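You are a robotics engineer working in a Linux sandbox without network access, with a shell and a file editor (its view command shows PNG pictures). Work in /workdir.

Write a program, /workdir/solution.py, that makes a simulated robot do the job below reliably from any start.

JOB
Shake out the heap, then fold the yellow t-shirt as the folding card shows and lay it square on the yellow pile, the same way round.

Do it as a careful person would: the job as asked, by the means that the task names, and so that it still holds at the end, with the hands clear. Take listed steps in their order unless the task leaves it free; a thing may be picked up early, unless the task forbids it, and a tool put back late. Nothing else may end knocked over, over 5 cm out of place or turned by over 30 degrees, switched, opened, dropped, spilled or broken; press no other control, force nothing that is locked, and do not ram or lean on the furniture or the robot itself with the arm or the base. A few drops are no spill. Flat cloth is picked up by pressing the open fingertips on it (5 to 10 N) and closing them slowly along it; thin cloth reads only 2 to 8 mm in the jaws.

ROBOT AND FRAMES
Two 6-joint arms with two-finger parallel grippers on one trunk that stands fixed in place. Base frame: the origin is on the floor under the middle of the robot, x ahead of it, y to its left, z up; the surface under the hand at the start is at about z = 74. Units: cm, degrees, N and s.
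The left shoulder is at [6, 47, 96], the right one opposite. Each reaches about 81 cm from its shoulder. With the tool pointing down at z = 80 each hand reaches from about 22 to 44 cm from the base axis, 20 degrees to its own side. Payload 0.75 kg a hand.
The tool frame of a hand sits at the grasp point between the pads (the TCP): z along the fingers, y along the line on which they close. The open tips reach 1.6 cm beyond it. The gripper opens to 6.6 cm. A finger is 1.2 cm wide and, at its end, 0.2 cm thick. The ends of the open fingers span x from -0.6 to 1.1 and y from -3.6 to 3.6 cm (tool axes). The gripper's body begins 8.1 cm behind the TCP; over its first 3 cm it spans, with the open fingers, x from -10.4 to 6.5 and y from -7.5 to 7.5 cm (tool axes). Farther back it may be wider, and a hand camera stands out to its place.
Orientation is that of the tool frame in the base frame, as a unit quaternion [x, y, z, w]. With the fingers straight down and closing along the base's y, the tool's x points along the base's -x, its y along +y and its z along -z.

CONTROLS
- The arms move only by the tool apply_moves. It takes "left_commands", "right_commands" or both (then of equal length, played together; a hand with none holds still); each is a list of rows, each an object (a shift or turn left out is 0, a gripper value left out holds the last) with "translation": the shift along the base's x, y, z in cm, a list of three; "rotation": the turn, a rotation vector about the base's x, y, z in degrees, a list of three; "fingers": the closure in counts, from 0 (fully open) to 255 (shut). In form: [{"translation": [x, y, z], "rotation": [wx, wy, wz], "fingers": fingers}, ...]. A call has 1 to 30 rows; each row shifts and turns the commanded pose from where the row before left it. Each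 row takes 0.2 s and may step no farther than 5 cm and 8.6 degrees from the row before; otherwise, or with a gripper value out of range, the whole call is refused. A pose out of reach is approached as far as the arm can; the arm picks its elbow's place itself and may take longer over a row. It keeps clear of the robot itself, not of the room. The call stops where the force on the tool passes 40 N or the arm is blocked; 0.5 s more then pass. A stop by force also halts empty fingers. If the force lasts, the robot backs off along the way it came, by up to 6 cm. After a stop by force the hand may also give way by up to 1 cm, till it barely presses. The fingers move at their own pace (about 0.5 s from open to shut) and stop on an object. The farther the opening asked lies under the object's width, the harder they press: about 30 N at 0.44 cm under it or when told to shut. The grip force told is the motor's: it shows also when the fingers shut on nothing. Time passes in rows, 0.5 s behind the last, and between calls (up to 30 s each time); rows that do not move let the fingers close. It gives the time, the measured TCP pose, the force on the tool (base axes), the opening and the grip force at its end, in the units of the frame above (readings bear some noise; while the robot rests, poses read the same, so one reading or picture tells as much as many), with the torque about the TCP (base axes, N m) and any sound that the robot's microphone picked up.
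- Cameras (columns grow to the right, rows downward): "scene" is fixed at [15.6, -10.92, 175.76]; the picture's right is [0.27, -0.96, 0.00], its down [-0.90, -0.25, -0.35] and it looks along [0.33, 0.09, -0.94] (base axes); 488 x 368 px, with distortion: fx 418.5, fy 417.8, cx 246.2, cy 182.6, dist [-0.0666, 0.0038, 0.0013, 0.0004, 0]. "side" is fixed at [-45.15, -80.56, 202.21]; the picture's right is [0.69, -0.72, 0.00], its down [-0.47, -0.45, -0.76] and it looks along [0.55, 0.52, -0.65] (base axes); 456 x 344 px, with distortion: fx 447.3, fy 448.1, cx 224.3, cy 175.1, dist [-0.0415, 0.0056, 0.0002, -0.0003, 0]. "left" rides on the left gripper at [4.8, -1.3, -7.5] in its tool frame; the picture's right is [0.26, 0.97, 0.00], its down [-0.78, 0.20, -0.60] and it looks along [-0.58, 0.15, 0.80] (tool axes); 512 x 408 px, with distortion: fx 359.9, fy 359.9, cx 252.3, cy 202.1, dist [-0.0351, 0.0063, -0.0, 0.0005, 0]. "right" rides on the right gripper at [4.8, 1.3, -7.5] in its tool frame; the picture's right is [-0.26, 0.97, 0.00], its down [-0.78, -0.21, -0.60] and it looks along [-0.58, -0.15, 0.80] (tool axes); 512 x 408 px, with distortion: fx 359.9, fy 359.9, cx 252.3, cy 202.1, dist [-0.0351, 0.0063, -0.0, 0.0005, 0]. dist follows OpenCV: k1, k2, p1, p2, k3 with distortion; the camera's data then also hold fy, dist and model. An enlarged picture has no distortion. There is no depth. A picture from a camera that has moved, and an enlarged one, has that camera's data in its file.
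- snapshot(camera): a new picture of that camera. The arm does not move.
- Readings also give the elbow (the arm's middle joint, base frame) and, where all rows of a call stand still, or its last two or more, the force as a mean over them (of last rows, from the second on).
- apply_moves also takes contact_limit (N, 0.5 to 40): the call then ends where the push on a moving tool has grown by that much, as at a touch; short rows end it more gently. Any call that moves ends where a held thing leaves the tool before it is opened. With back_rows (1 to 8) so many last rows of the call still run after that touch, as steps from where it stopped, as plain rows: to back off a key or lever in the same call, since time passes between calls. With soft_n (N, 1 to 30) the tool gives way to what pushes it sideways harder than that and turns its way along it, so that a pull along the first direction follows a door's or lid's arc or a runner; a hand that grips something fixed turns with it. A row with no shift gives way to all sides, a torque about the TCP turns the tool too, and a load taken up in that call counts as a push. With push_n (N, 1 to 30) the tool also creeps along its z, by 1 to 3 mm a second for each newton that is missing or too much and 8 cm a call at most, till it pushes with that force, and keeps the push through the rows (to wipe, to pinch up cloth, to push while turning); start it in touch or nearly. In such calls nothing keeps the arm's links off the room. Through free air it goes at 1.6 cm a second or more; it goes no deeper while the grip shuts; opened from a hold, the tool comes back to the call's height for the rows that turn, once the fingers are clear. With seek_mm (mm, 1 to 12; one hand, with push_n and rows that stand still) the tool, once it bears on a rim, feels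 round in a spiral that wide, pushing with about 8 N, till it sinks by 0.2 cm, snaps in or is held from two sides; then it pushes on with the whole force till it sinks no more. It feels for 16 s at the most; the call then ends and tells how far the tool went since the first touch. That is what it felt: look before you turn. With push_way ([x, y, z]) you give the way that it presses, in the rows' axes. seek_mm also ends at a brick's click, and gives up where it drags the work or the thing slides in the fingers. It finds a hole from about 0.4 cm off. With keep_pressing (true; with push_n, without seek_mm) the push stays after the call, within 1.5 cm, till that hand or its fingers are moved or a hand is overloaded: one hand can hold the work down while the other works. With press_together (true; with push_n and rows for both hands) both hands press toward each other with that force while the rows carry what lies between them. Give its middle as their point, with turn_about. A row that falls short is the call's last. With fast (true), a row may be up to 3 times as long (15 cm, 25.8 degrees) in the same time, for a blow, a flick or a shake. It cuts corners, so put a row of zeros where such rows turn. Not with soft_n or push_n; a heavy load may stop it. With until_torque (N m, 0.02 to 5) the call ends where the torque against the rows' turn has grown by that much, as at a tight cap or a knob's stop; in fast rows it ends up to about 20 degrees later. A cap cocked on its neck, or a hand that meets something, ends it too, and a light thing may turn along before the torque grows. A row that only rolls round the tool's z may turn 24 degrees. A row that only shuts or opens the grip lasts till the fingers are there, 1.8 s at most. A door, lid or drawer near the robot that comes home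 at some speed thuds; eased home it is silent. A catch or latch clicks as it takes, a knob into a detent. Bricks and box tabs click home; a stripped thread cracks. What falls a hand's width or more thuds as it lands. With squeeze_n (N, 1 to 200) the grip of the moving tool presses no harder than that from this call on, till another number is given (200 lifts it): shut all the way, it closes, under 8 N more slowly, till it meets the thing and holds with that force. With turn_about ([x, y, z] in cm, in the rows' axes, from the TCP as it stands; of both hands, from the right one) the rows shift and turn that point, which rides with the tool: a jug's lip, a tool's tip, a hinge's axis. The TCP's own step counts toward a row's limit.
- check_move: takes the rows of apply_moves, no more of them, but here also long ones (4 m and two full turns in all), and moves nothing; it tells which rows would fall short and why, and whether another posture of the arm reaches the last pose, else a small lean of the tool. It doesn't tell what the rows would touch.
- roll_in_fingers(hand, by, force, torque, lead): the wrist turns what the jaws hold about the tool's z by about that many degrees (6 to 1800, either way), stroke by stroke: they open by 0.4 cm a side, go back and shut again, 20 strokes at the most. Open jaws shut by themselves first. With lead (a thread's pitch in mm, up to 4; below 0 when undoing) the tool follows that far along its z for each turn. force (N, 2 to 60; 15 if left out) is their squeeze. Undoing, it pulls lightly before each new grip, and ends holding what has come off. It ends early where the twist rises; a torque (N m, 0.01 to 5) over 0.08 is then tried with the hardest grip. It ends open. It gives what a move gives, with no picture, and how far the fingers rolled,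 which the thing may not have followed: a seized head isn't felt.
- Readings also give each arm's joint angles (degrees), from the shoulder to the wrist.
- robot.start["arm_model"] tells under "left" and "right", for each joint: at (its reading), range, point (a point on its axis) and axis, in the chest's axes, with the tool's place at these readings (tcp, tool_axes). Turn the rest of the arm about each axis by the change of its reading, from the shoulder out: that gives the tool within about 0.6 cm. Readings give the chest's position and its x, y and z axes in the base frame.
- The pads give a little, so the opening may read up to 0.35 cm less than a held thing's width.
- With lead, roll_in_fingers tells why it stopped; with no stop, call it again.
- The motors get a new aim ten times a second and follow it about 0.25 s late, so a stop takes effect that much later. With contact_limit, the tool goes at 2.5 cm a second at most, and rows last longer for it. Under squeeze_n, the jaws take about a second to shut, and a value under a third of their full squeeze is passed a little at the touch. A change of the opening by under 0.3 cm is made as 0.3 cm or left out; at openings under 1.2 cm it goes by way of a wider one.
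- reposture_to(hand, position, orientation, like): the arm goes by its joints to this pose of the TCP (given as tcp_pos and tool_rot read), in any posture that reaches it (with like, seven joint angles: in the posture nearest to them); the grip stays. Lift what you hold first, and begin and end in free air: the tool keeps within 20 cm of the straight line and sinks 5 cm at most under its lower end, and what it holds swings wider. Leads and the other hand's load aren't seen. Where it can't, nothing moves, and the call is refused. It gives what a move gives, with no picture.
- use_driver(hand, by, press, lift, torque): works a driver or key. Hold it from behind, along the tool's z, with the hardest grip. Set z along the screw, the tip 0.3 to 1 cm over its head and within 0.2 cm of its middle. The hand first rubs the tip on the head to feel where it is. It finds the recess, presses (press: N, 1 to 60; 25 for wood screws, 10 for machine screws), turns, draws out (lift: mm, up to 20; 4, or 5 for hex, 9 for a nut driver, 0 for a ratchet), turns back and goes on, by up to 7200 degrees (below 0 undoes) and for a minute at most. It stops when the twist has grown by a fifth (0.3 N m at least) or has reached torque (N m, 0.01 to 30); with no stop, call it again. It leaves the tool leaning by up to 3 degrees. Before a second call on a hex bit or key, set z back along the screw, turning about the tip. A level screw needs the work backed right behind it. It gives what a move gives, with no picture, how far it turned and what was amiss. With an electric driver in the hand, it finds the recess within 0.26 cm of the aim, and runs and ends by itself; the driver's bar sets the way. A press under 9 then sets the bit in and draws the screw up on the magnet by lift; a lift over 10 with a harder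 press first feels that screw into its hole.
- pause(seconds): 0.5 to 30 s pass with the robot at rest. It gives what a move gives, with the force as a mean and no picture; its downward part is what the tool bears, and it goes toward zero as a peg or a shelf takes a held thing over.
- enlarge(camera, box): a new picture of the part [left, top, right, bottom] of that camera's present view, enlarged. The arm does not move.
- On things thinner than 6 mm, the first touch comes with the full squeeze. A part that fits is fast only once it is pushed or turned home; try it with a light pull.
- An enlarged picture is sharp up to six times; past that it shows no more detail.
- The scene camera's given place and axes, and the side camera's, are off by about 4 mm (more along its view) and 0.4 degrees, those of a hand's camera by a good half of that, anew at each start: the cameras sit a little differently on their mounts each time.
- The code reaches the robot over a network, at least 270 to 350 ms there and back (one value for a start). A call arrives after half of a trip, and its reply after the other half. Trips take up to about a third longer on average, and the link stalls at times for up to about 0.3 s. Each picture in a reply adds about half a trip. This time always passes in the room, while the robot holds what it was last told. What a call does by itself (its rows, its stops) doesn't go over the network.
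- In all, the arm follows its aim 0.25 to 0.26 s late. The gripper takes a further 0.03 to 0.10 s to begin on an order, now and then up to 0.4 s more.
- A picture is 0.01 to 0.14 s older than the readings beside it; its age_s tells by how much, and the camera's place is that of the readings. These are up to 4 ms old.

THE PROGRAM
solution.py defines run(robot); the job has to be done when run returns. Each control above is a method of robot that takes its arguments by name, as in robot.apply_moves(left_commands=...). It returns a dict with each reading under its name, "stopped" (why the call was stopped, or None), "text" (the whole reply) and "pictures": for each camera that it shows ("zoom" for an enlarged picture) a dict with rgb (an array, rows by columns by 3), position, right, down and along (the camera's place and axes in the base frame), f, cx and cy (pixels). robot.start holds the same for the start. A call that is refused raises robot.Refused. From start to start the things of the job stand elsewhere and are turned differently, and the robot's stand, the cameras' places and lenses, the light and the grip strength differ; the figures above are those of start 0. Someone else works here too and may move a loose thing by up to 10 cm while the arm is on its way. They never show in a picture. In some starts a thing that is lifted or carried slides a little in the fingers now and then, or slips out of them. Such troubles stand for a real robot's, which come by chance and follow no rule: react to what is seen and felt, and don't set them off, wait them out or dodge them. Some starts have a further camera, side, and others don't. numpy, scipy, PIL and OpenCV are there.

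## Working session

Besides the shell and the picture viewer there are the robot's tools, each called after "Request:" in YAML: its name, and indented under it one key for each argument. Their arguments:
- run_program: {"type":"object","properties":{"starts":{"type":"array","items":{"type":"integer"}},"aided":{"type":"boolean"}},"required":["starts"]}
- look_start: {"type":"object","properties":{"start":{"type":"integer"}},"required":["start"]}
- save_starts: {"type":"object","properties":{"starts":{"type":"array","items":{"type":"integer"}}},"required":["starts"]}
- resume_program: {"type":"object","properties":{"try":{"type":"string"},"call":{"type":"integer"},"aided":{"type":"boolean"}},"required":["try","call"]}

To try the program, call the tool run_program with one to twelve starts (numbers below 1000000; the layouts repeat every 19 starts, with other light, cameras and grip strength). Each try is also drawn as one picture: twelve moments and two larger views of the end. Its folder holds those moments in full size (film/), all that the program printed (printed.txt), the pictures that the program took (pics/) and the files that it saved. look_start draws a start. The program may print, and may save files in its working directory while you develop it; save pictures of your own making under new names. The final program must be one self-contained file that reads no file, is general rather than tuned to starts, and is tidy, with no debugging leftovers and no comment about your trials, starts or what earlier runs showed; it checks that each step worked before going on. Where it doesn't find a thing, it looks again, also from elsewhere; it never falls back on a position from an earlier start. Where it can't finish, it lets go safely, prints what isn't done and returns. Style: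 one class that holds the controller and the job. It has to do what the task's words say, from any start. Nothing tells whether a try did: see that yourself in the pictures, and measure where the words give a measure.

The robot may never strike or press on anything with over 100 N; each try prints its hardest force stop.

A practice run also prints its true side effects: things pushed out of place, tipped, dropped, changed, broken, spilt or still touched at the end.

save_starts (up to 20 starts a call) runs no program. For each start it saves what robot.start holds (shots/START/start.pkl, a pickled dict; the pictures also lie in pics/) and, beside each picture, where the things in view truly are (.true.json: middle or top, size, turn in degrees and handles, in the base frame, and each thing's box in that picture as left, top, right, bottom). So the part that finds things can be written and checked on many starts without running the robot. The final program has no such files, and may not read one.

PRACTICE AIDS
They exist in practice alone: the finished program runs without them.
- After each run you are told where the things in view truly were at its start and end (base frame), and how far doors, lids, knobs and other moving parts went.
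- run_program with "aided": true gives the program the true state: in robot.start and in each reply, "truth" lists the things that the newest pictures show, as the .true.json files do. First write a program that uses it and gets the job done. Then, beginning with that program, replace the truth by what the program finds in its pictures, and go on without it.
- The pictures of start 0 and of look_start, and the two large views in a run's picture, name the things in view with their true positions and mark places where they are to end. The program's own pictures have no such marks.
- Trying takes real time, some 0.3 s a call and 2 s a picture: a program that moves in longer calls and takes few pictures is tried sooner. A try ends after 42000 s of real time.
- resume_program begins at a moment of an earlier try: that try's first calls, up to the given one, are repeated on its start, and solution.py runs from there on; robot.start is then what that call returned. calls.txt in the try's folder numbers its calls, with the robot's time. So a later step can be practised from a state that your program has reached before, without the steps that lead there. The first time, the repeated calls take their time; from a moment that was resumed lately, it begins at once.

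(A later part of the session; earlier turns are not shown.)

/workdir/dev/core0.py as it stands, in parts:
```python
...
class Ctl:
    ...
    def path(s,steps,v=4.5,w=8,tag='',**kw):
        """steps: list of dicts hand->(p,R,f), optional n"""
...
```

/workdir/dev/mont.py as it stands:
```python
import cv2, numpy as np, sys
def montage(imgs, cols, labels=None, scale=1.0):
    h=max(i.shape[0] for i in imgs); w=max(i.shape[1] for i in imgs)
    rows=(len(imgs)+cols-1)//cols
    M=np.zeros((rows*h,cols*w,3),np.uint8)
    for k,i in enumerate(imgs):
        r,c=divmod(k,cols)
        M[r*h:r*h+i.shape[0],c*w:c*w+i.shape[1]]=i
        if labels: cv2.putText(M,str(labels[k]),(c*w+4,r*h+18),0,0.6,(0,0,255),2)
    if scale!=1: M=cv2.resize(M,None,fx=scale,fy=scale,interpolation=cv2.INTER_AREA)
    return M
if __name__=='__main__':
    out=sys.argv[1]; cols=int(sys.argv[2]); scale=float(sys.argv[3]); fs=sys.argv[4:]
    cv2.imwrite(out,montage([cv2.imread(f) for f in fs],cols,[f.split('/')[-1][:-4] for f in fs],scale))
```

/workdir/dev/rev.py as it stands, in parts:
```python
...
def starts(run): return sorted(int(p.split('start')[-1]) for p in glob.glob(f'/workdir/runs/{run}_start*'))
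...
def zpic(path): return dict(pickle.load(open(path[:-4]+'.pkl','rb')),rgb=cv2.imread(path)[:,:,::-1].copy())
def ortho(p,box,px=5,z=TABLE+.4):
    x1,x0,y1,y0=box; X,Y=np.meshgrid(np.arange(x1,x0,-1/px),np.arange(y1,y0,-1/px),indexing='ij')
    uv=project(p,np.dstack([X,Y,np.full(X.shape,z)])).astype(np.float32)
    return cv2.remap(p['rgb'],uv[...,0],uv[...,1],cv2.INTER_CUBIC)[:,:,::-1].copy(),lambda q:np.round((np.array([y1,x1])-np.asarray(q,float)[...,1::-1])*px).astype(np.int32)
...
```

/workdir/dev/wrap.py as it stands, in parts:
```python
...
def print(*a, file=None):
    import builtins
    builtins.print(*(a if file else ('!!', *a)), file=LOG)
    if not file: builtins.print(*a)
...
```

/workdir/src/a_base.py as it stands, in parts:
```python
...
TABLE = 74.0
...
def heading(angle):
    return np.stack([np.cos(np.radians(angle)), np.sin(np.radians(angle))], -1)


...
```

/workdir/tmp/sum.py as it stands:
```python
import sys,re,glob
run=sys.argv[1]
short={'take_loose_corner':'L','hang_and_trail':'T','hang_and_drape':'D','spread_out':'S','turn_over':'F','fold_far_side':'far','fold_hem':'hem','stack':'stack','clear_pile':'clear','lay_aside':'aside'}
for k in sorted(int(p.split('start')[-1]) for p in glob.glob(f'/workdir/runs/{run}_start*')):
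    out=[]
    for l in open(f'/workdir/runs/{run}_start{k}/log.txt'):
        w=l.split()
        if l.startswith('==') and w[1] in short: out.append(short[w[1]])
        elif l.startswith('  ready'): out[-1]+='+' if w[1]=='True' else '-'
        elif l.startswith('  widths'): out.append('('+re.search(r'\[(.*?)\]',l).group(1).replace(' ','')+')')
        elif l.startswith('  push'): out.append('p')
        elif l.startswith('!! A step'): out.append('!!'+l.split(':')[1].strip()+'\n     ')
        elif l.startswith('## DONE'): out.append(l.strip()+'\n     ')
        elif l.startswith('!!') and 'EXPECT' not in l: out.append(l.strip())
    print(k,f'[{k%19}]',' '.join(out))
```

```bash
cd /workdir; python tmp/sum.py 052 2>&1 | cut -c1-420; for k in 85 212 263; do tail -n 2 runs/052_start$k/calls.txt | cut -c1-200; grep -n enlarge runs/052_start$k/calls.txt | tail -n 1 | cut -c1-200; done
```

```text
48 [10] (0.62) T (0.44) D (0.37) S F (0.39,0.23)+ F (0.23,0.23)+ far (0.28,0.39) hem (0.35,0.32) p p p stack (0.85,0.71) p p ## DONE wall 3845 pile off 1.1
     
81 [5] (0.44) T (0.42) D (0.36) S F (0.34,0.25)+ F (0.32,0.25)+ far (0.38,0.44) hem (0.4,0.27) p p p stack (0.73,0.84) p p ## DONE wall 3626 pile off 1.7
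     
85 [9] !!the box must be [left, top, right, bottom].
     
94 [18] (0.56) T p (0.32) D (0.32) S F (0.48,0.22)- F (0.32,0.3)+ far (0.32,0.26) hem (0.4,0.36) p p p stack (0.62,0.84) p p p p ## DONE wall 4149 pile off 1.6
     
97 [2] (0.6) T (0.33) D (0.33) S F (0.3,0.21)+ F (0.27,0.27)+ far (0.33,0.36) hem (0.36,0.33) p p stack (0.36,0.81) (0.36) (0.33) !!the fingers did not catch the cloth.
      aside p (0.63) T (0.54) D (0.36) D (0.42) S F (0.18,0.27)- F (0.18,0.27)+ F (0.21,0.24)- F (0.3,0.24)- !!the shirt stays rumpled.
      (0.33) T (0.6) D (0.33) S F (0.3,0.33)+ far (0.27,0.36) hem (0.87,0.39) p stack (0.45,0.87) !! TIME UP
202 [12] (0.51) aside (0.43) T (0.32) D (0.24) S F (0.3,0.3)+ F (0.24,0.22)+ far (0.3,0.3) hem !!a part of the shirt is out of reach.
      (0.27) T (0.35) D (0.32) S F (0.19,0.24)+ far (0.24,0.27) hem !!a part of the shirt is out of reach.
      (0.3) T (0.41) D (0.43) S (0.27) T (0.19) D (0.32) S F (0.46,0.27)- F (0.46,0.24)- !!the shirt stays rumpled.
      (0.38) T (0.35) D (0.32) S F (0.49,0.24)- F (0.32,0.3)- !!the shirt stays rumpled.
      (0.46) T (0.43) D (0.27) S F (0.3,0.22) !! TIME UP
212 [3] !!the box must be [left, top, right, bottom].
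     
213 [4] (0.62) T (0.31) D (0.34) S F (0.31,0.4)+ F (0.22,0.25)+ far (0.31,0.34) hem (0.34,0.37) p stack (0.74,0.65) p ## DONE wall 3619 pile off 0.8
     
216 [7] (0.61) aside (0.9) T (0.48) D (0.38) S F (0.35,0.19)+ F (0.32,0.38)+ far (0.29,0.29) hem (0.38,0.35) p p p p p stack (0.9,0.8) p p p p ## DONE wall 3782 pile off 3.6
     
217 [8] (0.71) T (0.31) D (0.31) S (0.44) T (0.37) D (0.31) S F (0.34,0.17)+ F (0.37,0.17) !!the shirt slipped from the fingers.
      aside (0.27) T (0.65) D (0.41) S F (0.24,0.2)- F (0.2,0.24)+ far (0.34,0.34) hem (0.31,0.37) p p stack (0.75,0.78) !!the shirt does not lie smooth and face up on the pile.
      clear (0.51) aside p p p p (0.37) T (0.27) D (0.31) S (0.41) T (0.54) D (0.24) S (0.31) T (0.61) D !! TIME UP
223 [14] (0.48) T (0.54) D (0.31) S p F (0.32,0.26)+ F (0.17,0.27)+ far (0.32,0.39) hem (0.78,0.82) p p stack (0.77,0.78) p p p ## DONE wall 3679 pile off 1.2
     
263 [16] !!the box must be [left, top, right, bottom].
     
31 44.5 s apply_moves
32 45.7 s apply_moves
23:23 27.9 s enlarge
68 89.3 s apply_moves
69 90.5 s apply_moves
60:60 73.2 s enlarge
38 54.0 s apply_moves
39 55.2 s apply_moves
29:29 34.6 s enlarge
```

```bash
cd /workdir; cat tmp/so.py; cat tmp/sb.py; python tmp/so.py 052; grep -h "spot\|  print\|  at " runs/052_start{48,81,94,213,216,217,223}/log.txt | cut -c1-200
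```

```text
"""Stack close-ups, turned square to the pile: python tmp/so.py RUN,RUN [z]"""
import sys; sys.path.insert(0,'/workdir/dev')
from rev import *
ims=[];lab=[]; z=float(sys.argv[2]) if len(sys.argv)>2 else 79.6; px=int(os.environ.get('PX',11))
U,V=np.meshgrid(np.arange(16,-16,-1/px),np.arange(17,-17,-1/px))
def warp(p,pile,z):
    P=place(np.dstack([U,V]),pile); uv=project(p,np.dstack([P,np.full(U.shape,z)])).astype(np.float32)
    return cv2.remap(p['rgb'],uv[...,0],uv[...,1],cv2.INTER_CUBIC)[:,:,::-1].copy()
c=lambda q:np.round((np.array([16,17])-np.asarray(q,float))*px).astype(np.int32)
for run in sys.argv[1].split(','):
  for k in starts(run):
    LL=looks(run,k)
    for f in sorted(glob.glob(f'/workdir/runs/{run}_start{k}/z_stack*_scene.png')):
        n=int(re.search(r'stack(\d+)',f).group(1)); prev=[L for L in LL if L['call']<n and not L['name'].endswith('_stack')][-1]; L=[L for L in LL if L['call']>n][0]
        if L['T']['centre'][2]<78: continue
        pile=prev['pile']; o=warp(zpic(f),pile,z)
        cv2.polylines(o,[c(np.array([(1,1),(1,-1),(-1,-1),(-1,1)])*(10.4,12.2))],True,(0,255,0),1)
        for q in local(np.array(L['T']['corners']),pile): cv2.circle(o,tuple(c(q).tolist()),3,(0,0,255),1)
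        if not ims:
            r=warp(pic(run,k,prev),pile,77.6); cv2.polylines(r,[c(np.array([(1,1),(1,-1),(-1,-1),(-1,1)])*(10.4,12.2))],True,(0,255,0),1); ims.append(r); lab.append('pile')
        ims.append(o); lab.append(f"{run} {k} top {L['T']['top_z']}")
cv2.imwrite('/workdir/tmp/a.png',montage(ims,int(os.environ.get('COLS',5)),lab,1)); print(len(ims))
"""Stack close-ups, turned square to the pile: python tmp/so.py RUN,RUN [z]"""
import sys; sys.path.insert(0,'/workdir/dev')
from rev import *
ims=[];lab=[]; z=float(sys.argv[2]) if len(sys.argv)>2 else 79.6; px=int(os.environ.get('PX',11))
U,V=np.meshgrid(np.arange(16,-16,-1/px),np.arange(17,-17,-1/px))
def warp(p,pile,z):
    P=place(np.dstack([U,V]),pile); uv=project(p,np.dstack([P,np.full(U.shape,z)])).astype(np.float32)
    return cv2.remap(p['rgb'],uv[...,0],uv[...,1],cv2.INTER_CUBIC)[:,:,::-1].copy()
c=lambda q:np.round((np.array([16,17])-np.asarray(q,float))*px).astype(np.int32)
for run in sys.argv[1].split(','):
  for k in starts(run):
    LL=looks(run,k)
    for f in sorted(glob.glob(f'/workdir/runs/{run}_start{k}/z_brush*_scene.png')):
        n=int(re.search(r'brush(\d+)',f).group(1)); prev=[L for L in LL if L['call']<n and not L['name'].endswith('_stack')][-1]; L=[L for L in LL if L['call']>n][0]
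        if L['T']['centre'][2]<78: continue
        pile=prev['pile']; o=warp(zpic(f),pile,z)
        cv2.polylines(o,[c(np.array([(1,1),(1,-1),(-1,-1),(-1,1)])*(10.75,12.2))],True,(0,255,0),1)
        for q in local(np.array(L['T']['corners']),pile): cv2.circle(o,tuple(c(q).tolist()),3,(0,0,255),1)
        if not ims:
            r=warp(pic(run,k,prev),pile,77.6); cv2.polylines(r,[c(np.array([(1,1),(1,-1),(-1,-1),(-1,1)])*(10.75,12.2))],True,(0,255,0),1); ims.append(r); lab.append('pile')
        ims.append(o); lab.append(f"{run} {k} top {L['T']['top_z']}")
cv2.imwrite('/workdir/tmp/a.png',montage(ims,int(os.environ.get('COLS',5)),lab,1)); print(len(ims))
8
  at hang {'left': [6.6, -12.4, 99.7], 'right': [-9.5, -12.6, 98.1]} [0.78, 0.64]
  at laid {'left': [7.8, 6.3, 82.1], 'right': [-8.1, 5.1, 82.1]} [0.76, 0.64]
  spot [-0.2, -3.5] corners [[8.4, -12.8], [-12.0, -11.8], [-11.0, 5.9], [8.5, 7.0]]
  at laid {'left': [8.9, 6.5, 82.1], 'right': [-7.6, 4.8, 82.6]} [0.76, 0.62]
  spot [1.0, -3.5] corners [[10.2, -12.8], [-10.4, -12.6], [-10.1, 5.6], [9.5, 7.2]]
  print 29.2 [1.1, -3.4]
  print 29.9 [1.0, -3.2]
  spot [1.0, -3.2] corners [[10.2, -12.8], [-10.3, -12.7], [-10.9, 9.1], [10.2, 9.6]]
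  at hang {'left': [6.4, -12.4, 99.4], 'right': [-9.6, -12.9, 98.1]} [0.67, 0.67]
  at laid {'left': [8.1, 6.2, 81.8], 'right': [-8.0, 5.3, 82.1]} [0.67, 0.63]
  spot [-0.3, -2.2] corners [[-11.4, -10.4], [-9.9, 5.7], [9.4, 6.8], [9.7, -10.7]]
  at laid {'left': [8.6, 6.4, 81.9], 'right': [-7.7, 4.8, 82.0]} [0.65, 0.63]
  spot [0.8, -2.4] corners [[-9.6, -11.7], [-9.6, 5.0], [9.9, 7.1], [11.6, -10.6]]
  print 27.9 [0.7, -2.6]
  print 28.9 [0.7, -2.4]
  spot [0.7, -2.4] corners [[-9.7, -11.9], [-9.9, 9.9], [9.2, 9.7], [11.6, -10.9]]
  at hang {'left': [6.7, -12.3, 99.6], 'right': [-9.6, -11.6, 98.3]} [0.48, 0.4]
  at laid {'left': [8.8, 6.1, 81.7], 'right': [-8.5, 5.4, 82.4]} [0.48, 0.4]
  spot [0.1, -3.6] corners [[-11.2, -8.6], [-9.1, 6.8], [10.6, 7.1], [8.6, -10.7]]
  at laid {'left': [9.0, 6.3, 81.9], 'right': [-8.1, 5.2, 83.3]} [0.46, 0.4]
  spot [-0.0, -3.4] corners [[-11.5, -9.0], [-9.0, 6.7], [10.8, 7.4], [8.5, -10.9]]
  at laid {'left': [9.4, 6.5, 82.0], 'right': [-7.9, 5.1, 83.5]} [0.46, 0.4]
  spot [0.7, -3.5] corners [[-10.4, -9.9], [-8.8, 6.2], [11.0, 7.6], [9.4, -10.4]]
  print 28.1 [0.5, -3.7]
  print 31.0 [0.8, -2.2]
  spot [0.8, -2.2] corners [[-10.4, -9.9], [-7.9, 12.0], [9.5, 10.3], [9.4, -10.3]]
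  at hang {'left': [6.9, -12.4, 100.1], 'right': [-9.4, -13.1, 98.5]} [0.71, 0.5]
  at laid {'left': [8.4, 6.5, 82.0], 'right': [-7.9, 5.3, 82.1]} [0.68, 0.5]
  spot [0.7, -2.6] corners [[-11.5, -9.9], [-11.0, 6.0], [9.0, 7.9], [9.6, -11.3]]
  print 26.7 [0.7, -2.7]
  print 28.8 [0.8, -2.0]
  spot [0.8, -2.0] corners [[-11.4, -10.0], [-10.1, 10.9], [9.9, 10.2], [9.5, -11.5]]
  at hang {'left': [7.3, -12.1, 99.9], 'right': [-10.9, -12.2, 99.1]} [0.7, 0.7]
  at laid {'left': [9.1, 6.4, 81.7], 'right': [-9.4, 5.7, 82.2]} [0.74, 0.7]
  spot [0.3, -2.9] corners [[-12.1, -10.1], [-11.0, 6.5], [11.4, 8.0], [8.2, -11.0]]
  print 27.5 [0.0, -3.1]
  print 29.0 [-0.1, -2.7]
  spot [-0.1, -2.7] corners [[-12.1, -10.2], [-10.0, 12.5], [10.4, 9.6], [8.2, -11.0]]
  at hang {'left': [8.2, -12.4, 99.9], 'right': [-9.5, -12.8, 98.4]} [0.61, 0.65]
  at laid {'left': [9.0, 6.8, 82.3], 'right': [-7.9, 5.5, 81.9]} [0.58, 0.65]
  spot [1.2, -1.1] corners [[-6.6, -9.5], [-10.3, 6.5], [9.8, 9.6], [12.5, -10.4]]
  print 26.6 [1.2, -0.9]
  print 29.6 [1.5, -0.0]
  spot [1.5, -0.0] corners [[12.7, -9.9], [-6.5, -9.5], [-9.7, 8.8], [11.1, 10.7]]
  at hang {'left': [6.1, -12.2, 99.2], 'right': [-10.2, -12.5, 97.4]} [0.71, 0.73]
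  at laid {'left': [7.5, 6.1, 81.6], 'right': [-8.6, 4.9, 82.2]} [0.73, 0.73]
  spot [-0.5, -2.4] corners [[6.6, -11.0], [-13.4, -9.0], [-11.7, 5.0], [8.3, 6.7]]
  at laid {'left': [8.3, 6.4, 81.9], 'right': [-8.2, 4.3, 81.9]} [0.71, 0.73]
  spot [0.7, -2.6] corners [[8.3, -11.4], [-11.6, -10.4], [-11.2, 4.4], [8.9, 7.3]]
  print 25.3 [0.4, -2.7]
  print 26.5 [0.3, -2.4]
  spot [0.3, -2.4] corners [[8.3, -11.4], [-11.7, -10.7], [-11.5, 10.4], [8.7, 9.6]]
```

```bash
cd /workdir; PX=13 COLS=4 python tmp/sb.py 052 79.6
```

```text
8
```

View /workdir/tmp/a.png

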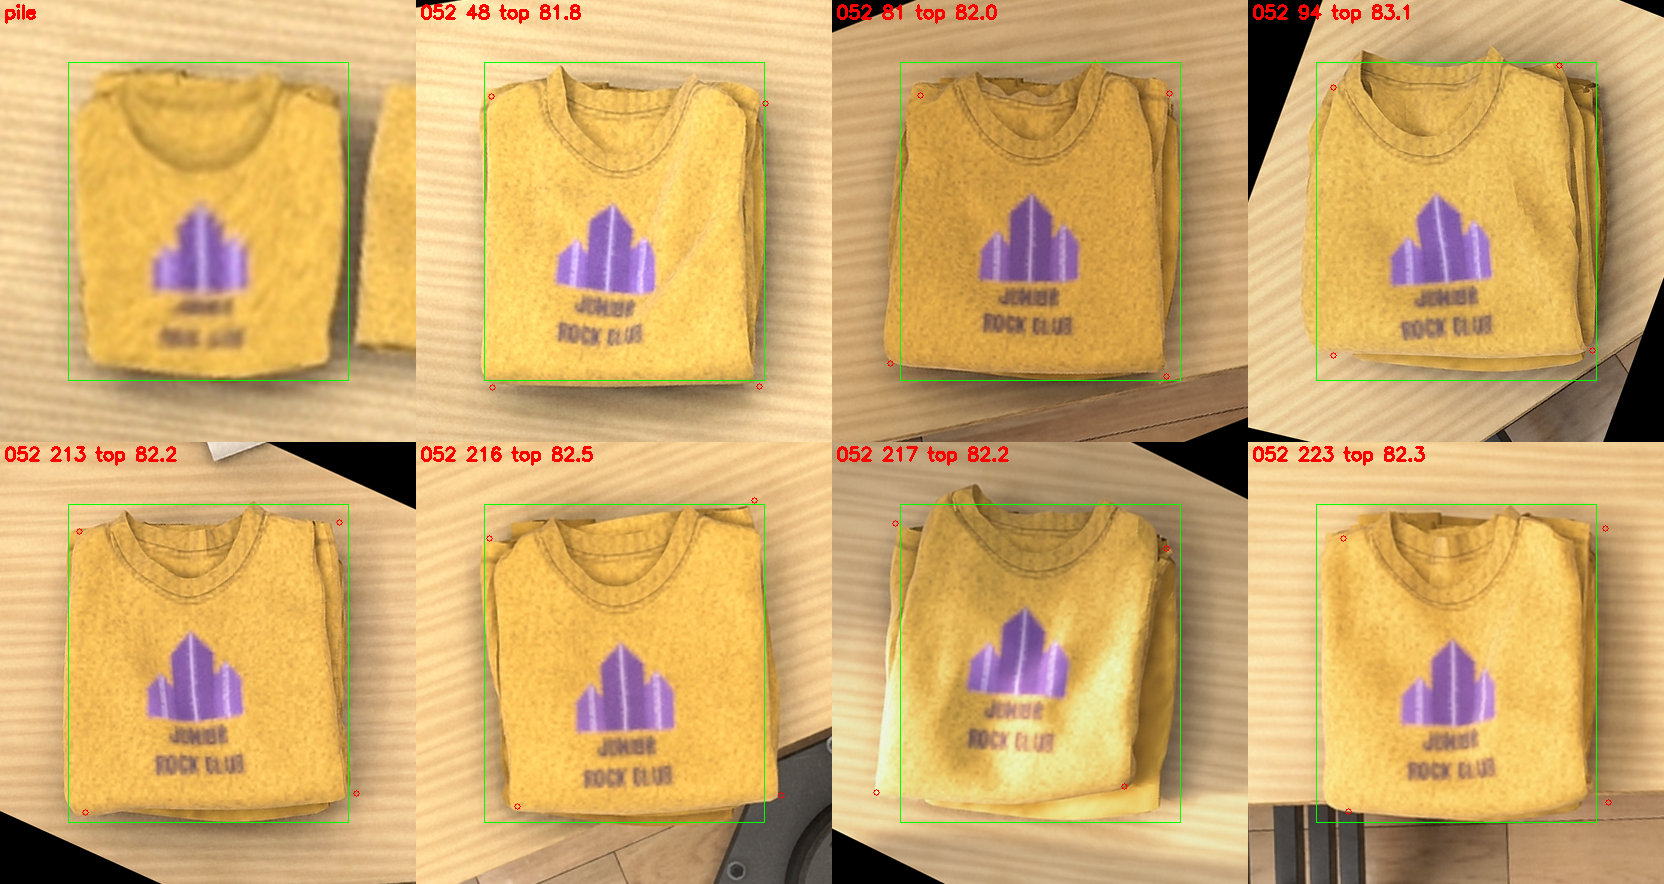

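```bash
cd /workdir; cat tmp/st.py; grep -n "== stack" -A34 runs/052_start97/log.txt | grep -v "^[0-9]*-\[" | cut -c1-210 | head -50; ls runs/052_start97/z_*png
```

```text
import sys; sys.path.insert(0,'/workdir/dev')
from rev import *
run=sys.argv[1]; tags=sys.argv[2].split(','); ims=[];lab=[]; S=int(os.environ.get('S',260))
for k in map(int,sys.argv[3:]):
    for tag in tags:
        t,cam=tag.split(':') if ':' in tag else (tag,'scene')
        fs=sorted(glob.glob(f'/workdir/runs/{run}_start{k}/z_{t}*_{cam}.png'),key=lambda f:int(re.search(r'(\d+)_\w+.png',f).group(1)) if re.search(r'(\d+)_\w+.png',f) else 0)
        im=cv2.imread(fs[-1]) if fs else np.zeros((S,S,3),np.uint8)
        s=S/max(im.shape[:2]); im=cv2.resize(im,None,fx=s,fy=s,interpolation=cv2.INTER_AREA); o=np.zeros((S,S,3),np.uint8); o[:im.shape[0],:im.shape[1]]=im[:S,:S]
        ims.append(o); lab.append(f'{k} {tag}')
cv2.imwrite('/workdir/tmp/a.png',montage(ims,len(tags),lab,1))
239:== stack call 152 wall 2769 t 310.0
240-  ends [-12.4, 12.8] sides [-9.7, 10.1]
241-  pinch {'left': [33.5, -8.1, 74.0, 19.0, -6.5, -45.5], 'right': [45.7, -8.6, 74.0, -6.3, 6.5, 44.1]} [6.4, 6.4]
243-     l [30.6, -9.7, 77.3, 19.1, -8.8, -46.2] err [-0.6, 0.6, -0.5] F [-0.5, 2.5, 0.5] w 6.6 q [72, 57, 0, 53, -19, 56, 34]
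244-     r [47.4, -10.8, 78.0, -7.0, 7.2, 43.6] err [-0.5, 0.1, 0.2] F [0.7, 0.0, 1.0] w 6.42 q [36, 51, 0, 61, 12, 68, -12]
246-     l [33.4, -9.4, 75.0, 19.2, -9.8, -46.9] err [-1.3, -1.2, 0.0] F [-1.4, -2.4, 13.1] w 0.36 q [69, 60, 0, 52, -18, 53, 31]
247-     r [46.3, -8.7, 74.8, -6.3, 8.1, 43.2] err [0.8, -0.6, 0.5] F [0.5, -3.2, 13.4] w 0.81 q [39, 54, 0, 61, 13, 64, -10]
248-  widths [0.36, 0.81] {'left': [-0.1, -1.3], 'right': [0.7, -0.0]} gap 13.0
250-     l [33.4, -9.8, 75.1, 21.0, -10.6, -45.1] err [1.0, 0.6, 0.1] F [-0.2, 4.6, 9.3] w 0.36 q [70, 60, 0, 52, -21, 51, 35]
252-     l [31.3, -10.7, 74.9, 20.8, -11.3, -46.2] err [-0.1, 0.3, 0.5] F [1.3, -3.1, 4.8] w 4.47 q [72, 60, 0, 52, -21, 52, 37]
254-     l [29.3, -9.4, 81.9, 19.0, -7.2, -45.6] err [-0.3, 1.0, -1.6] F [1.3, -1.5, -1.5] w 3.15 q [73, 52, 0, 52, -18, 63, 34]
256-     l [19.6, 61.8, 104.7, 1.1, -0.8, 47.1] err [-0.4, -0.2, 0.7] F [-0.5, -0.8, -2.2] w 3.15 q [-48, -30, 0, 118, 1, 92, -1]
257-  ends [-12.4, 12.8] sides [-9.7, 10.1]
258-  pinch {'left': [33.5, -7.7, 74.0, 24.5, -11.1, -39.3]} [6.4]
260-     l [31.2, -9.7, 78.3, 24.3, -11.7, -39.7] err [-0.2, 0.5, 0.5] F [-0.2, 0.0, 0.6] w 6.36 q [73, 54, 0, 59, -26, 50, 47]
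262-     l [33.3, -8.8, 75.1, 25.1, -14.5, -40.7] err [-1.0, -1.2, 1.1] F [-1.9, -3.6, 11.5] w 0.36 q [70, 54, 0, 65, -29, 41, 48]
263-  widths [0.36] {'left': [-0.2, -1.1]} gap 13.0
265-     l [33.3, -9.4, 75.1, 25.3, -12.1, -39.0] err [1.1, 0.7, 0.0] F [-0.7, 5.8, 11.2] w 0.36 q [71, 57, 0, 59, -28, 46, 48]
267-     l [31.4, -10.3, 75.0, 24.9, -12.2, -39.8] err [0.3, 0.4, 0.4] F [1.2, -1.7, 5.7] w 4.47 q [73, 58, 0, 58, -28, 47, 49]
269-     l [28.5, -8.6, 81.5, 23.7, -9.8, -39.7] err [-0.3, 1.1, -1.8] F [0.7, -0.9, -2.3] w 3.27 q [75, 48, 0, 64, -25, 54, 48]
271-     l [19.7, 61.8, 104.4, 0.9, -1.0, 47.0] err [-0.3, -0.2, 0.4] F [-0.2, -1.3, -0.6] w 3.27 q [-48, -30, 0, 118, 1, 92, -1]
272-  ends [-12.4, 12.8] sides [-9.7, 10.1]
273-  pinch {'left': [33.5, -7.3, 74.0, 21.9, -14.9, -45.1]} [6.4]
--
773:== stack call 373 wall 7609 t 862.9
774-  ends [-11.0, 13.2] sides [-8.9, 10.5]
775-  pinch {'left': [33.9, -8.0, 74.0, 19.1, -6.4, -45.1], 'right': [46.1, -8.1, 74.0, -6.3, 6.5, 44.1]} [6.4, 6.4]
777-     l [31.3, -9.6, 77.0, 19.8, -7.3, -45.7] err [-0.3, 0.7, -0.8] F [-1.1, 4.7, 0.5] w 6.57 q [72, 58, 0, 50, -20, 59, 34]
778-     r [47.5, -10.4, 77.8, -7.0, 7.2, 43.5] err [-0.9, -0.1, 0.0] F [-0.9, 1.2, 0.9] w 6.42 q [37, 52, 0, 59, 12, 69, -11]
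780-     l [34.1, -9.2, 75.1, 20.4, -8.7, -46.1] err [-0.7, -1.2, -0.2] F [0.7, -5.0, 11.5] w 0.45 q [69, 61, 0, 50, -20, 55, 32]
781-     r [46.6, -8.0, 74.8, -6.5, 8.0, 43.1] err [0.2, -0.6, 0.3] F [1.7, -1.4, 12.7] w 0.87 q [39, 56, 0, 58, 13, 65, -9]
782-  widths [0.45, 0.87] {'left': [0.2, -1.3], 'right': [0.4, 0.1]} gap 12.6
784-     l [34.0, -9.6, 75.1, 21.7, -9.0, -44.2] err [1.5, 0.7, 0.1] F [0.1, 7.4, 10.4] w 0.45 q [70, 61, 0, 50, -22, 54, 36]
786-     l [31.5, -10.7, 75.0, 21.6, -10.0, -45.1] err [0.6, 0.3, 0.5] F [1.0, 0.1, 5.3] w 4.47 q [72, 61, 0, 50, -22, 54, 38]
788-     l [29.3, -9.7, 81.6, 19.8, -6.3, -44.9] err [0.1, 0.8, -2.0] F [1.6, -3.4, -0.9] w 3.18 q [74, 54, 0, 50, -20, 65, 35]
790-     l [19.8, 61.6, 104.2, -0.0, 0.2, 47.3] err [-0.2, -0.4, 0.2] F [-1.2, -2.0, -1.1] w 3.18 q [-46, -31, 0, 119, -1, 91, 1]
791-  ends [-11.0, 13.2] sides [-8.9, 10.5]
792-  pinch {'left': [33.9, -7.6, 74.0, 24.6, -10.9, -38.9]} [6.4]
793-!! TIME UP
794-== end call 379 wall 7816 t 881.3
runs/052_start97/z_far129_scene.png
runs/052_start97/z_far355_scene.png
runs/052_start97/z_hem141_scene.png
runs/052_start97/z_hem367_scene.png
runs/052_start97/z_near118_scene.png
runs/052_start97/z_near344_scene.png
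```

```bash
cd /workdir; cat tmp/cp3.py; cat dev/rev.py; grep -h "  errors" runs/052_start*/log.txt; ls runs/052_start97/v*png | tr '\n' ' ' | sed 's#runs/052_start97/##g' | cut -c1-900
```

```text
import sys,re,glob,ast,numpy as np
for run in sys.argv[1].split(','):
  for p in sorted(glob.glob(f'/workdir/runs/{run}_start*')):
    log=open(p+'/log.txt').read()
    for m in re.finditer(r'== stack call (\d+)',log):
        b=log[m.end():].split('\n==')[0]; g=re.search(r"pinch (\{.*?\})",b); ws=re.findall(r"widths (\[.*?\])",b)
        if not g or not ws: continue
        g=ast.literal_eval(g.group(1)); L=re.findall(r"\n +l (\[.*?\]) err (\[.*?\]) F (\[.*?\]) w (\S+)",b); R=re.findall(r"\n +r (\[.*?\]) err (\[.*?\]) F (\[.*?\]) w (\S+)",b)
        pose=np.array(ast.literal_eval(L[1][0])); t=np.radians(pose[5]); fw=pose[3]*np.cos(t)+pose[4]*np.sin(t); tilt=-pose[3]*np.sin(t)+pose[4]*np.cos(t)
        h=re.search(r"at hang (\{.*?\}) (\[.*?\])",b); e=re.search(r'sides (\[.*?\])',b); s=ast.literal_eval(e.group(1))
        out=f"{p[-11:]} lean {fw:.0f} tilt {tilt:.0f} z {pose[2]} w {' '.join(ws)} width {s[1]-s[0]:.1f} pinchgap {np.hypot(*(np.array(g['left'])-g['right'])[:2]):.1f}"
        if h:
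            H=ast.literal_eval(h.group(1)); pre=b[:h.start()]; l=re.findall(r"\n +l (\[.*?\]) err (\[.*?\]) F (\[.*?\])",pre)[-1]; r=re.findall(r"\n +r (\[.*?\]) err (\[.*?\]) F (\[.*?\])",pre)[-1]
            out+=f" | hang {h.group(2)} gap {H['left'][0]-H['right'][0]:.1f} lag {ast.literal_eval(r[1])[1]-ast.literal_eval(l[1])[1]:.1f} F {ast.literal_eval(r[2])[1]-ast.literal_eval(l[2])[1]:.1f}"
        print(out)
"""Review helpers: python dev/rev.py RUN pattern [starts...] -> tmp/a.png"""
import sys,pickle,glob,os,re; sys.path.insert(0,'/workdir/dev')
from mont import montage
exec(open('/workdir/src/a_base.py').read())
def looks(run,k): return pickle.load(open(f'/workdir/runs/{run}_start{k}/looks.pkl','rb'))
def starts(run): return sorted(int(p.split('start')[-1]) for p in glob.glob(f'/workdir/runs/{run}_start*'))
def pic(run,k,L): return dict(L['pic'],rgb=cv2.imread(f"/workdir/runs/{run}_start{k}/{L['name']}.png")[:,:,::-1].copy())
def zpic(path): return dict(pickle.load(open(path[:-4]+'.pkl','rb')),rgb=cv2.imread(path)[:,:,::-1].copy())
def ortho(p,box,px=5,z=TABLE+.4):
    x1,x0,y1,y0=box; X,Y=np.meshgrid(np.arange(x1,x0,-1/px),np.arange(y1,y0,-1/px),indexing='ij')
    uv=project(p,np.dstack([X,Y,np.full(X.shape,z)])).astype(np.float32)
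    return cv2.remap(p['rgb'],uv[...,0],uv[...,1],cv2.INTER_CUBIC)[:,:,::-1].copy(),lambda q:np.round((np.array([y1,x1])-np.asarray(q,float)[...,1::-1])*px).astype(np.int32)
def draw(run,k,L,box=eval(os.environ.get("BOX","75,15,25,-55")),px=4,rim=True,outline=True):
    o,c=ortho(pic(run,k,L),box,px)
    if rim:
        for q in c(L['rim'])[::2]:
            if 0<=q[0]<o.shape[1] and 0<=q[1]<o.shape[0]: o[q[1],q[0]]=(255,0,0)
    if outline and L['frame'] is not None and re.search('lay_face|fold|turn_over',L['name']):
        lo=-10.1 if re.search('fold|turn',L['name']) else -99; hi=10.1 if re.search('far|hem',L['name']) else 99
        cv2.polylines(o,[c(place(np.clip(OUTLINE,(lo,-99),(hi,99)),L['frame']))],True,(0,255,0),1)
    if L['T']:
        for p,col in zip(L['T']['own_corners'],[(0,160,0),(0,90,0),(255,255,0),(0,120,255)]): cv2.circle(o,tuple(c(p).tolist()),4,col,1)
    for g,op in L['grips']: cv2.line(o,*(tuple(c(g[:2]+s*op/2*heading(g[5]+90)).tolist()) for s in(1,-1)),(0,0,255),2)
    for g in L['held'].values(): cv2.drawMarker(o,tuple(c(g).tolist()),(255,255,255),cv2.MARKER_CROSS,8)
    return o
if __name__=='__main__':
    run,pat=sys.argv[1:3]; ks=[int(a) for a in sys.argv[3:]] or starts(run); ims=[];lab=[]
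    for k in ks:
        for L in looks(run,k):
            if re.search(pat,L['name']): ims.append(draw(run,k,L,px=float(os.environ.get('PX',4)))); lab.append(f"{k} {L['name'][:3]} {L['name'][4:][-9:]}")
    cv2.imwrite('/workdir/tmp/a.png',montage(ims,int(os.environ.get('COLS',6)),lab,1)); print(len(ims))
  errors [0.2, -0.3, 0.2, -1.3, 0.0, -1.1, -0.4, -0.3, 1.3, 2.5] [-0.1, 0.0, 0.2] [0.0, 0.2, 0.6] edge 19.4 right -21.400000000000006
  errors [-0.4, -0.5, 0.4, 1.5, 1.6, 1.5, -0.6, -0.0, -3.4, 1.7] [0.1, 0.3, -0.0] [0.2, -0.2, -0.1] edge 20.5 right -43.599999999999994
  errors [-0.7, 0.3, -0.3, 2.4, 1.2, 0.0, -0.2, -0.2, -0.1, 1.8] [-0.1, 0.3, -0.1] [0.1, -0.0, 0.1] edge 30.25 right -33.8
  errors [1.3, -0.5, -0.5, -3.6, 0.1, 0.6, -0.9, -0.2, -2.5, 0.5] [-0.2, 0.3, 0.6] [-0.0, 0.3, 0.1] edge 20.25 right -44.8
  errors [0.5, -0.2, 0.0, -0.0, 0.7, -0.4, -0.4, 0.2, 1.1, -0.5] [-0.1, 0.3, 0.4] [0.4, 0.1, -0.4] edge 30.5 right -52.8
  errors [0.6, -0.2, 0.5, -1.9, 1.7, 0.3, -0.1, 0.4, -2.6, 2.3] [0.3, 0.1, -0.1] [0.3, -0.4, 0.1] edge 19.5 right -43.400000000000006
  errors [-0.4, -0.4, -0.1, 2.1, 0.6, 0.5, -0.5, -0.7, -1.0, 0.9] [0.1, 0.1, -0.1] [-0.0, -0.1, -0.2] edge 25.75 right -39.0
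  errors [-0.2, -0.5, 0.4, 0.3, -1.1, 0.3, 0.0, -0.1, -1.9, 0.4] [0.0, 0.0, -0.1] [-0.0, 0.0, 0.4] edge 25.75 right -27.400000000000006
  errors [-0.3, 0.2, -0.2, -0.6, 0.6, 0.5, 0.1, 0.5, -1.7, 0.8] [0.0, 0.1, 0.0] [0.2, -0.0, 0.2] edge 25.5 right -49.2
v01_survey.png v02_survey.png v03_take_first_corner.png v04_hang_and_trail.png v05_hang_and_drape.png v06_take_side.png v07_spread_out.png v08_shake_out.png v09_turn_over.png v10_turn_over.png v11_turn_over.png v12_turn_over.png v13_fold_far_side.png v14_fold_far_side.png v15_fold_hem.png v16_fold_hem.png v17_fetch_pile.png v18_fetch_pile.png v19_return_pile.png v20_take_first_corner.png v21_hang_and_trail.png v22_hang_and_drape.png v23_take_side.png v24_hang_and_drape.png v25_take_side.png v26_spread_out.png v27_shake_out.png v28_turn_over.png v29_turn_over.png v30_turn_over.png v31_turn_over.png v32_turn_over.png v33_turn_over.png v34_turn_over.png v35_turn_over.png v36_take_first_corner.png v37_hang_and_trail.png v38_hang_and_drape.png v39_take_side.png v40_spread_out.png v41_shake_out.png v42_turn_over.png v43_turn_over.png v44_fold_far_side.png v45_fold_far_side.png v46_fold_hem.png
```

```bash
cd /workdir; python tmp/cp3.py 046,047,052 | cut -c1-170; ls runs/052_start97/film/ | head -20; BOX=54,24,16,-20 PX=12 COLS=4 python dev/rev.py 052 'v18_fetch|v47|v19_return' 97
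```

```text
046_start59 lean 20 tilt 6 z 75.1 w [0.34, 0.78] [0.5] width 20.6 pinchgap 13.6 | hang [0.39, 0.7] gap 18.4 lag 0.1 F 9.7
046_start66 lean 23 tilt 12 z 75.1 w [0.68, 0.83] width 20.8 pinchgap 12.6 | hang [0.6, 0.7] gap 17.8 lag -0.2 F 9.6
046_start73 lean 24 tilt 12 z 75.1 w [0.65, 0.7] width 19.5 pinchgap 12.1 | hang [0.62, 0.6] gap 16.9 lag 0.2 F 7.7
046_start74 lean 24 tilt 5 z 74.9 w [0.83, 0.83] width 20.1 pinchgap 11.9 | hang [0.77, 0.74] gap 17.6 lag -0.8 F 12.7
046_start75 lean 21 tilt 12 z 74.3 w [0.84, 0.48] width 20.9 pinchgap 14.2 | hang [0.7, 0.44] gap 19.0 lag 0.1 F 11.4
046_start79 lean 23 tilt 12 z 74.9 w [0.62, 0.72] width 19.7 pinchgap 12.4 | hang [0.26, 0.64] gap 16.8 lag 0.5 F 13.3
046_start84 lean 18 tilt 12 z 75.4 w [0.84, 0.86] width 20.0 pinchgap 13.1
046_start86 lean 22 tilt 11 z 75.4 w [0.65, 0.83] width 21.2 pinchgap 13.9 | hang [0.5, 0.68] gap 18.5 lag 0.3 F 8.2
046_start90 lean 22 tilt 13 z 74.8 w [0.34, 0.71] [0.27] [0.2] width 19.7 pinchgap 12.3
047_start48 lean 24 tilt 9 z 75.5 w [0.85, 0.85] width 20.8 pinchgap 12.2 | hang [0.53, 0.74] gap 16.2 lag -0.3 F 3.8
047_start52 lean 20 tilt 8 z 75.1 w [0.83, 0.81] width 19.7 pinchgap 11.9 | hang [0.74, 0.64] gap 16.3 lag -0.8 F 7.7
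047_start61 lean 16 tilt 9 z 75.1 w [0.49, 0.7] width 21.9 pinchgap 14.3 | hang [0.45, 0.53] gap 18.1 lag -0.2 F 7.3
047_start65 lean 22 tilt 7 z 75.2 w [0.67, 0.74] width 20.1 pinchgap 12.1 | hang [0.64, 0.67] gap 16.4 lag -0.7 F 11.9
047_start69 lean 22 tilt 8 z 74.9 w [0.68, 0.72] width 20.6 pinchgap 13.1 | hang [0.58, 0.65] gap 16.8 lag 0.0 F 6.0
047_start81 lean 22 tilt 8 z 74.7 w [0.73, 0.82] width 19.7 pinchgap 12.0 | hang [0.67, 0.71] gap 16.2 lag -0.5 F 7.3
047_start85 lean 23 tilt 7 z 75.1 w [0.66, 0.84] width 20.0 pinchgap 13.0 | hang [0.48, 0.8] gap 17.7 lag -1.0 F 5.7
047_start85 lean 24 tilt 8 z 75.1 w [0.86, 0.86] width 20.2 pinchgap 13.2 | hang [0.76, 0.76] gap 16.5 lag 0.4 F 5.7
047_start87 lean 26 tilt 9 z 75.3 w [0.42, 0.71] [0.46] width 20.4 pinchgap 11.9 | hang [0.44, 0.63] gap 15.0 lag 0.0 F 3.9
047_start93 lean 16 tilt 8 z 74.9 w [0.75, 0.71] width 19.6 pinchgap 13.0 | hang [0.68, 0.65] gap 16.3 lag 0.4 F 14.2
047_start94 lean 29 tilt 8 z 74.6 w [0.4, 0.66] [0.8] width 20.1 pinchgap 12.1 | hang [0.62, 0.58] gap 15.8 lag -1.0 F -2.4
047_start99 lean 18 tilt 8 z 75.1 w [0.78, 0.82] width 21.4 pinchgap 13.3 | hang [0.68, 0.67] gap 17.0 lag -0.1 F 4.6
52_start213 lean 22 tilt 8 z 75.3 w [0.74, 0.65] width 21.2 pinchgap 13.1 | hang [0.71, 0.5] gap 16.3 lag 0.4 F 6.8
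52_start216 lean 26 tilt 8 z 75.0 w [0.9, 0.8] width 21.0 pinchgap 14.1 | hang [0.7, 0.7] gap 18.2 lag -0.6 F -0.5
52_start217 lean 22 tilt 7 z 75.2 w [0.75, 0.78] width 19.2 pinchgap 12.1 | hang [0.61, 0.65] gap 17.7 lag -1.9 F 9.2
52_start223 lean 25 tilt 9 z 75.0 w [0.77, 0.78] width 19.4 pinchgap 12.2 | hang [0.71, 0.73] gap 16.3 lag -0.4 F 3.7
052_start48 lean 22 tilt 9 z 75.4 w [0.85, 0.71] width 19.8 pinchgap 12.6 | hang [0.78, 0.64] gap 16.1 lag 0.0 F 4.8
052_start81 lean 20 tilt 8 z 74.8 w [0.73, 0.84] width 20.1 pinchgap 12.5 | hang [0.67, 0.67] gap 16.0 lag 0.2 F 2.6
052_start94 lean 29 tilt 8 z 74.4 w [0.62, 0.84] width 19.7 pinchgap 12.9 | hang [0.48, 0.4] gap 16.3 lag -0.6 F -1.1
052_start97 lean 20 tilt 7 z 75.0 w [0.36, 0.81] [0.36] [0.33] width 19.8 pinchgap 12.2
052_start97 lean 20 tilt 9 z 75.1 w [0.45, 0.87] width 19.4 pinchgap 12.2
00_0s.png
01_62s.png
02_150s.png
03_254s.png
04_391s.png
05_445s.png
06_557s.png
07_664s.png
08_735s.png
09_794s.png
10_839s.png
11_882s.png
3
```

```bash
cd /workdir; cat > tmp/cp4.py <<'EOF'
import sys; sys.path.insert(0,'/workdir/dev')
from rev import *
import ast
rows=[]
for run in sys.argv[1].split(','):
  for k in starts(run):
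    p=f'/workdir/runs/{run}_start{k}'; log=open(p+'/log.txt').read()
    for m in re.finditer(r'== stack call (\d+)',log):
        n=int(m.group(1)); b=log[m.end():].split('\n==')[0]; ws=re.findall(r"widths (\[.*?\])",b)
        if not ws: continue
        Lh=re.findall(r"\n +l (\[.*?\]) err (\[.*?\]) F (\[.*?\]) w (\S+)",b); a,e=(np.array(ast.literal_eval(Lh[i][0])) for i in(0,1)); g=np.array(ast.literal_eval(re.search(r"pinch (\{.*?\})",b).group(1))['left'])
        zs=[f for f in glob.glob(p+'/z_hem*_scene.png') if int(re.search(r'hem(\d+)',f).group(1))<n]; z=max(zs,key=lambda f:int(re.search(r'hem(\d+)',f).group(1)))
        box=(g[0]+9,g[0]-8,g[1]+7,g[1]-10); o,c=ortho(zpic(z),box,16,TABLE+.8)
        o=np.clip((o.astype(float)-o.mean((0,1)))*1.5+(90,170,200),0,255).astype(np.uint8)
        way=heading(g[5]-90); w=heading(g[5])
        for q,col in((g[:2]+6.4*way,(0,0,255)),(g[:2],(0,0,255)),(e[:2],(255,0,0))): cv2.line(o,*(tuple(c(q+s*w).tolist()) for s in(-1.1,.6)),col,2)
        rows.append((ast.literal_eval(ws[0])[0],o,f"{run[1:]}/{k} {ws[0]}"))
rows.sort(key=lambda r:r[0]); rows=rows[:int(os.environ.get('N',24))]
cv2.imwrite('/workdir/tmp/a.png',montage([r[1] for r in rows],6,[r[2] for r in rows],1)); print(len(rows))
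EOF
N=30 python tmp/cp4.py 046,047,052
```

```text
30
```

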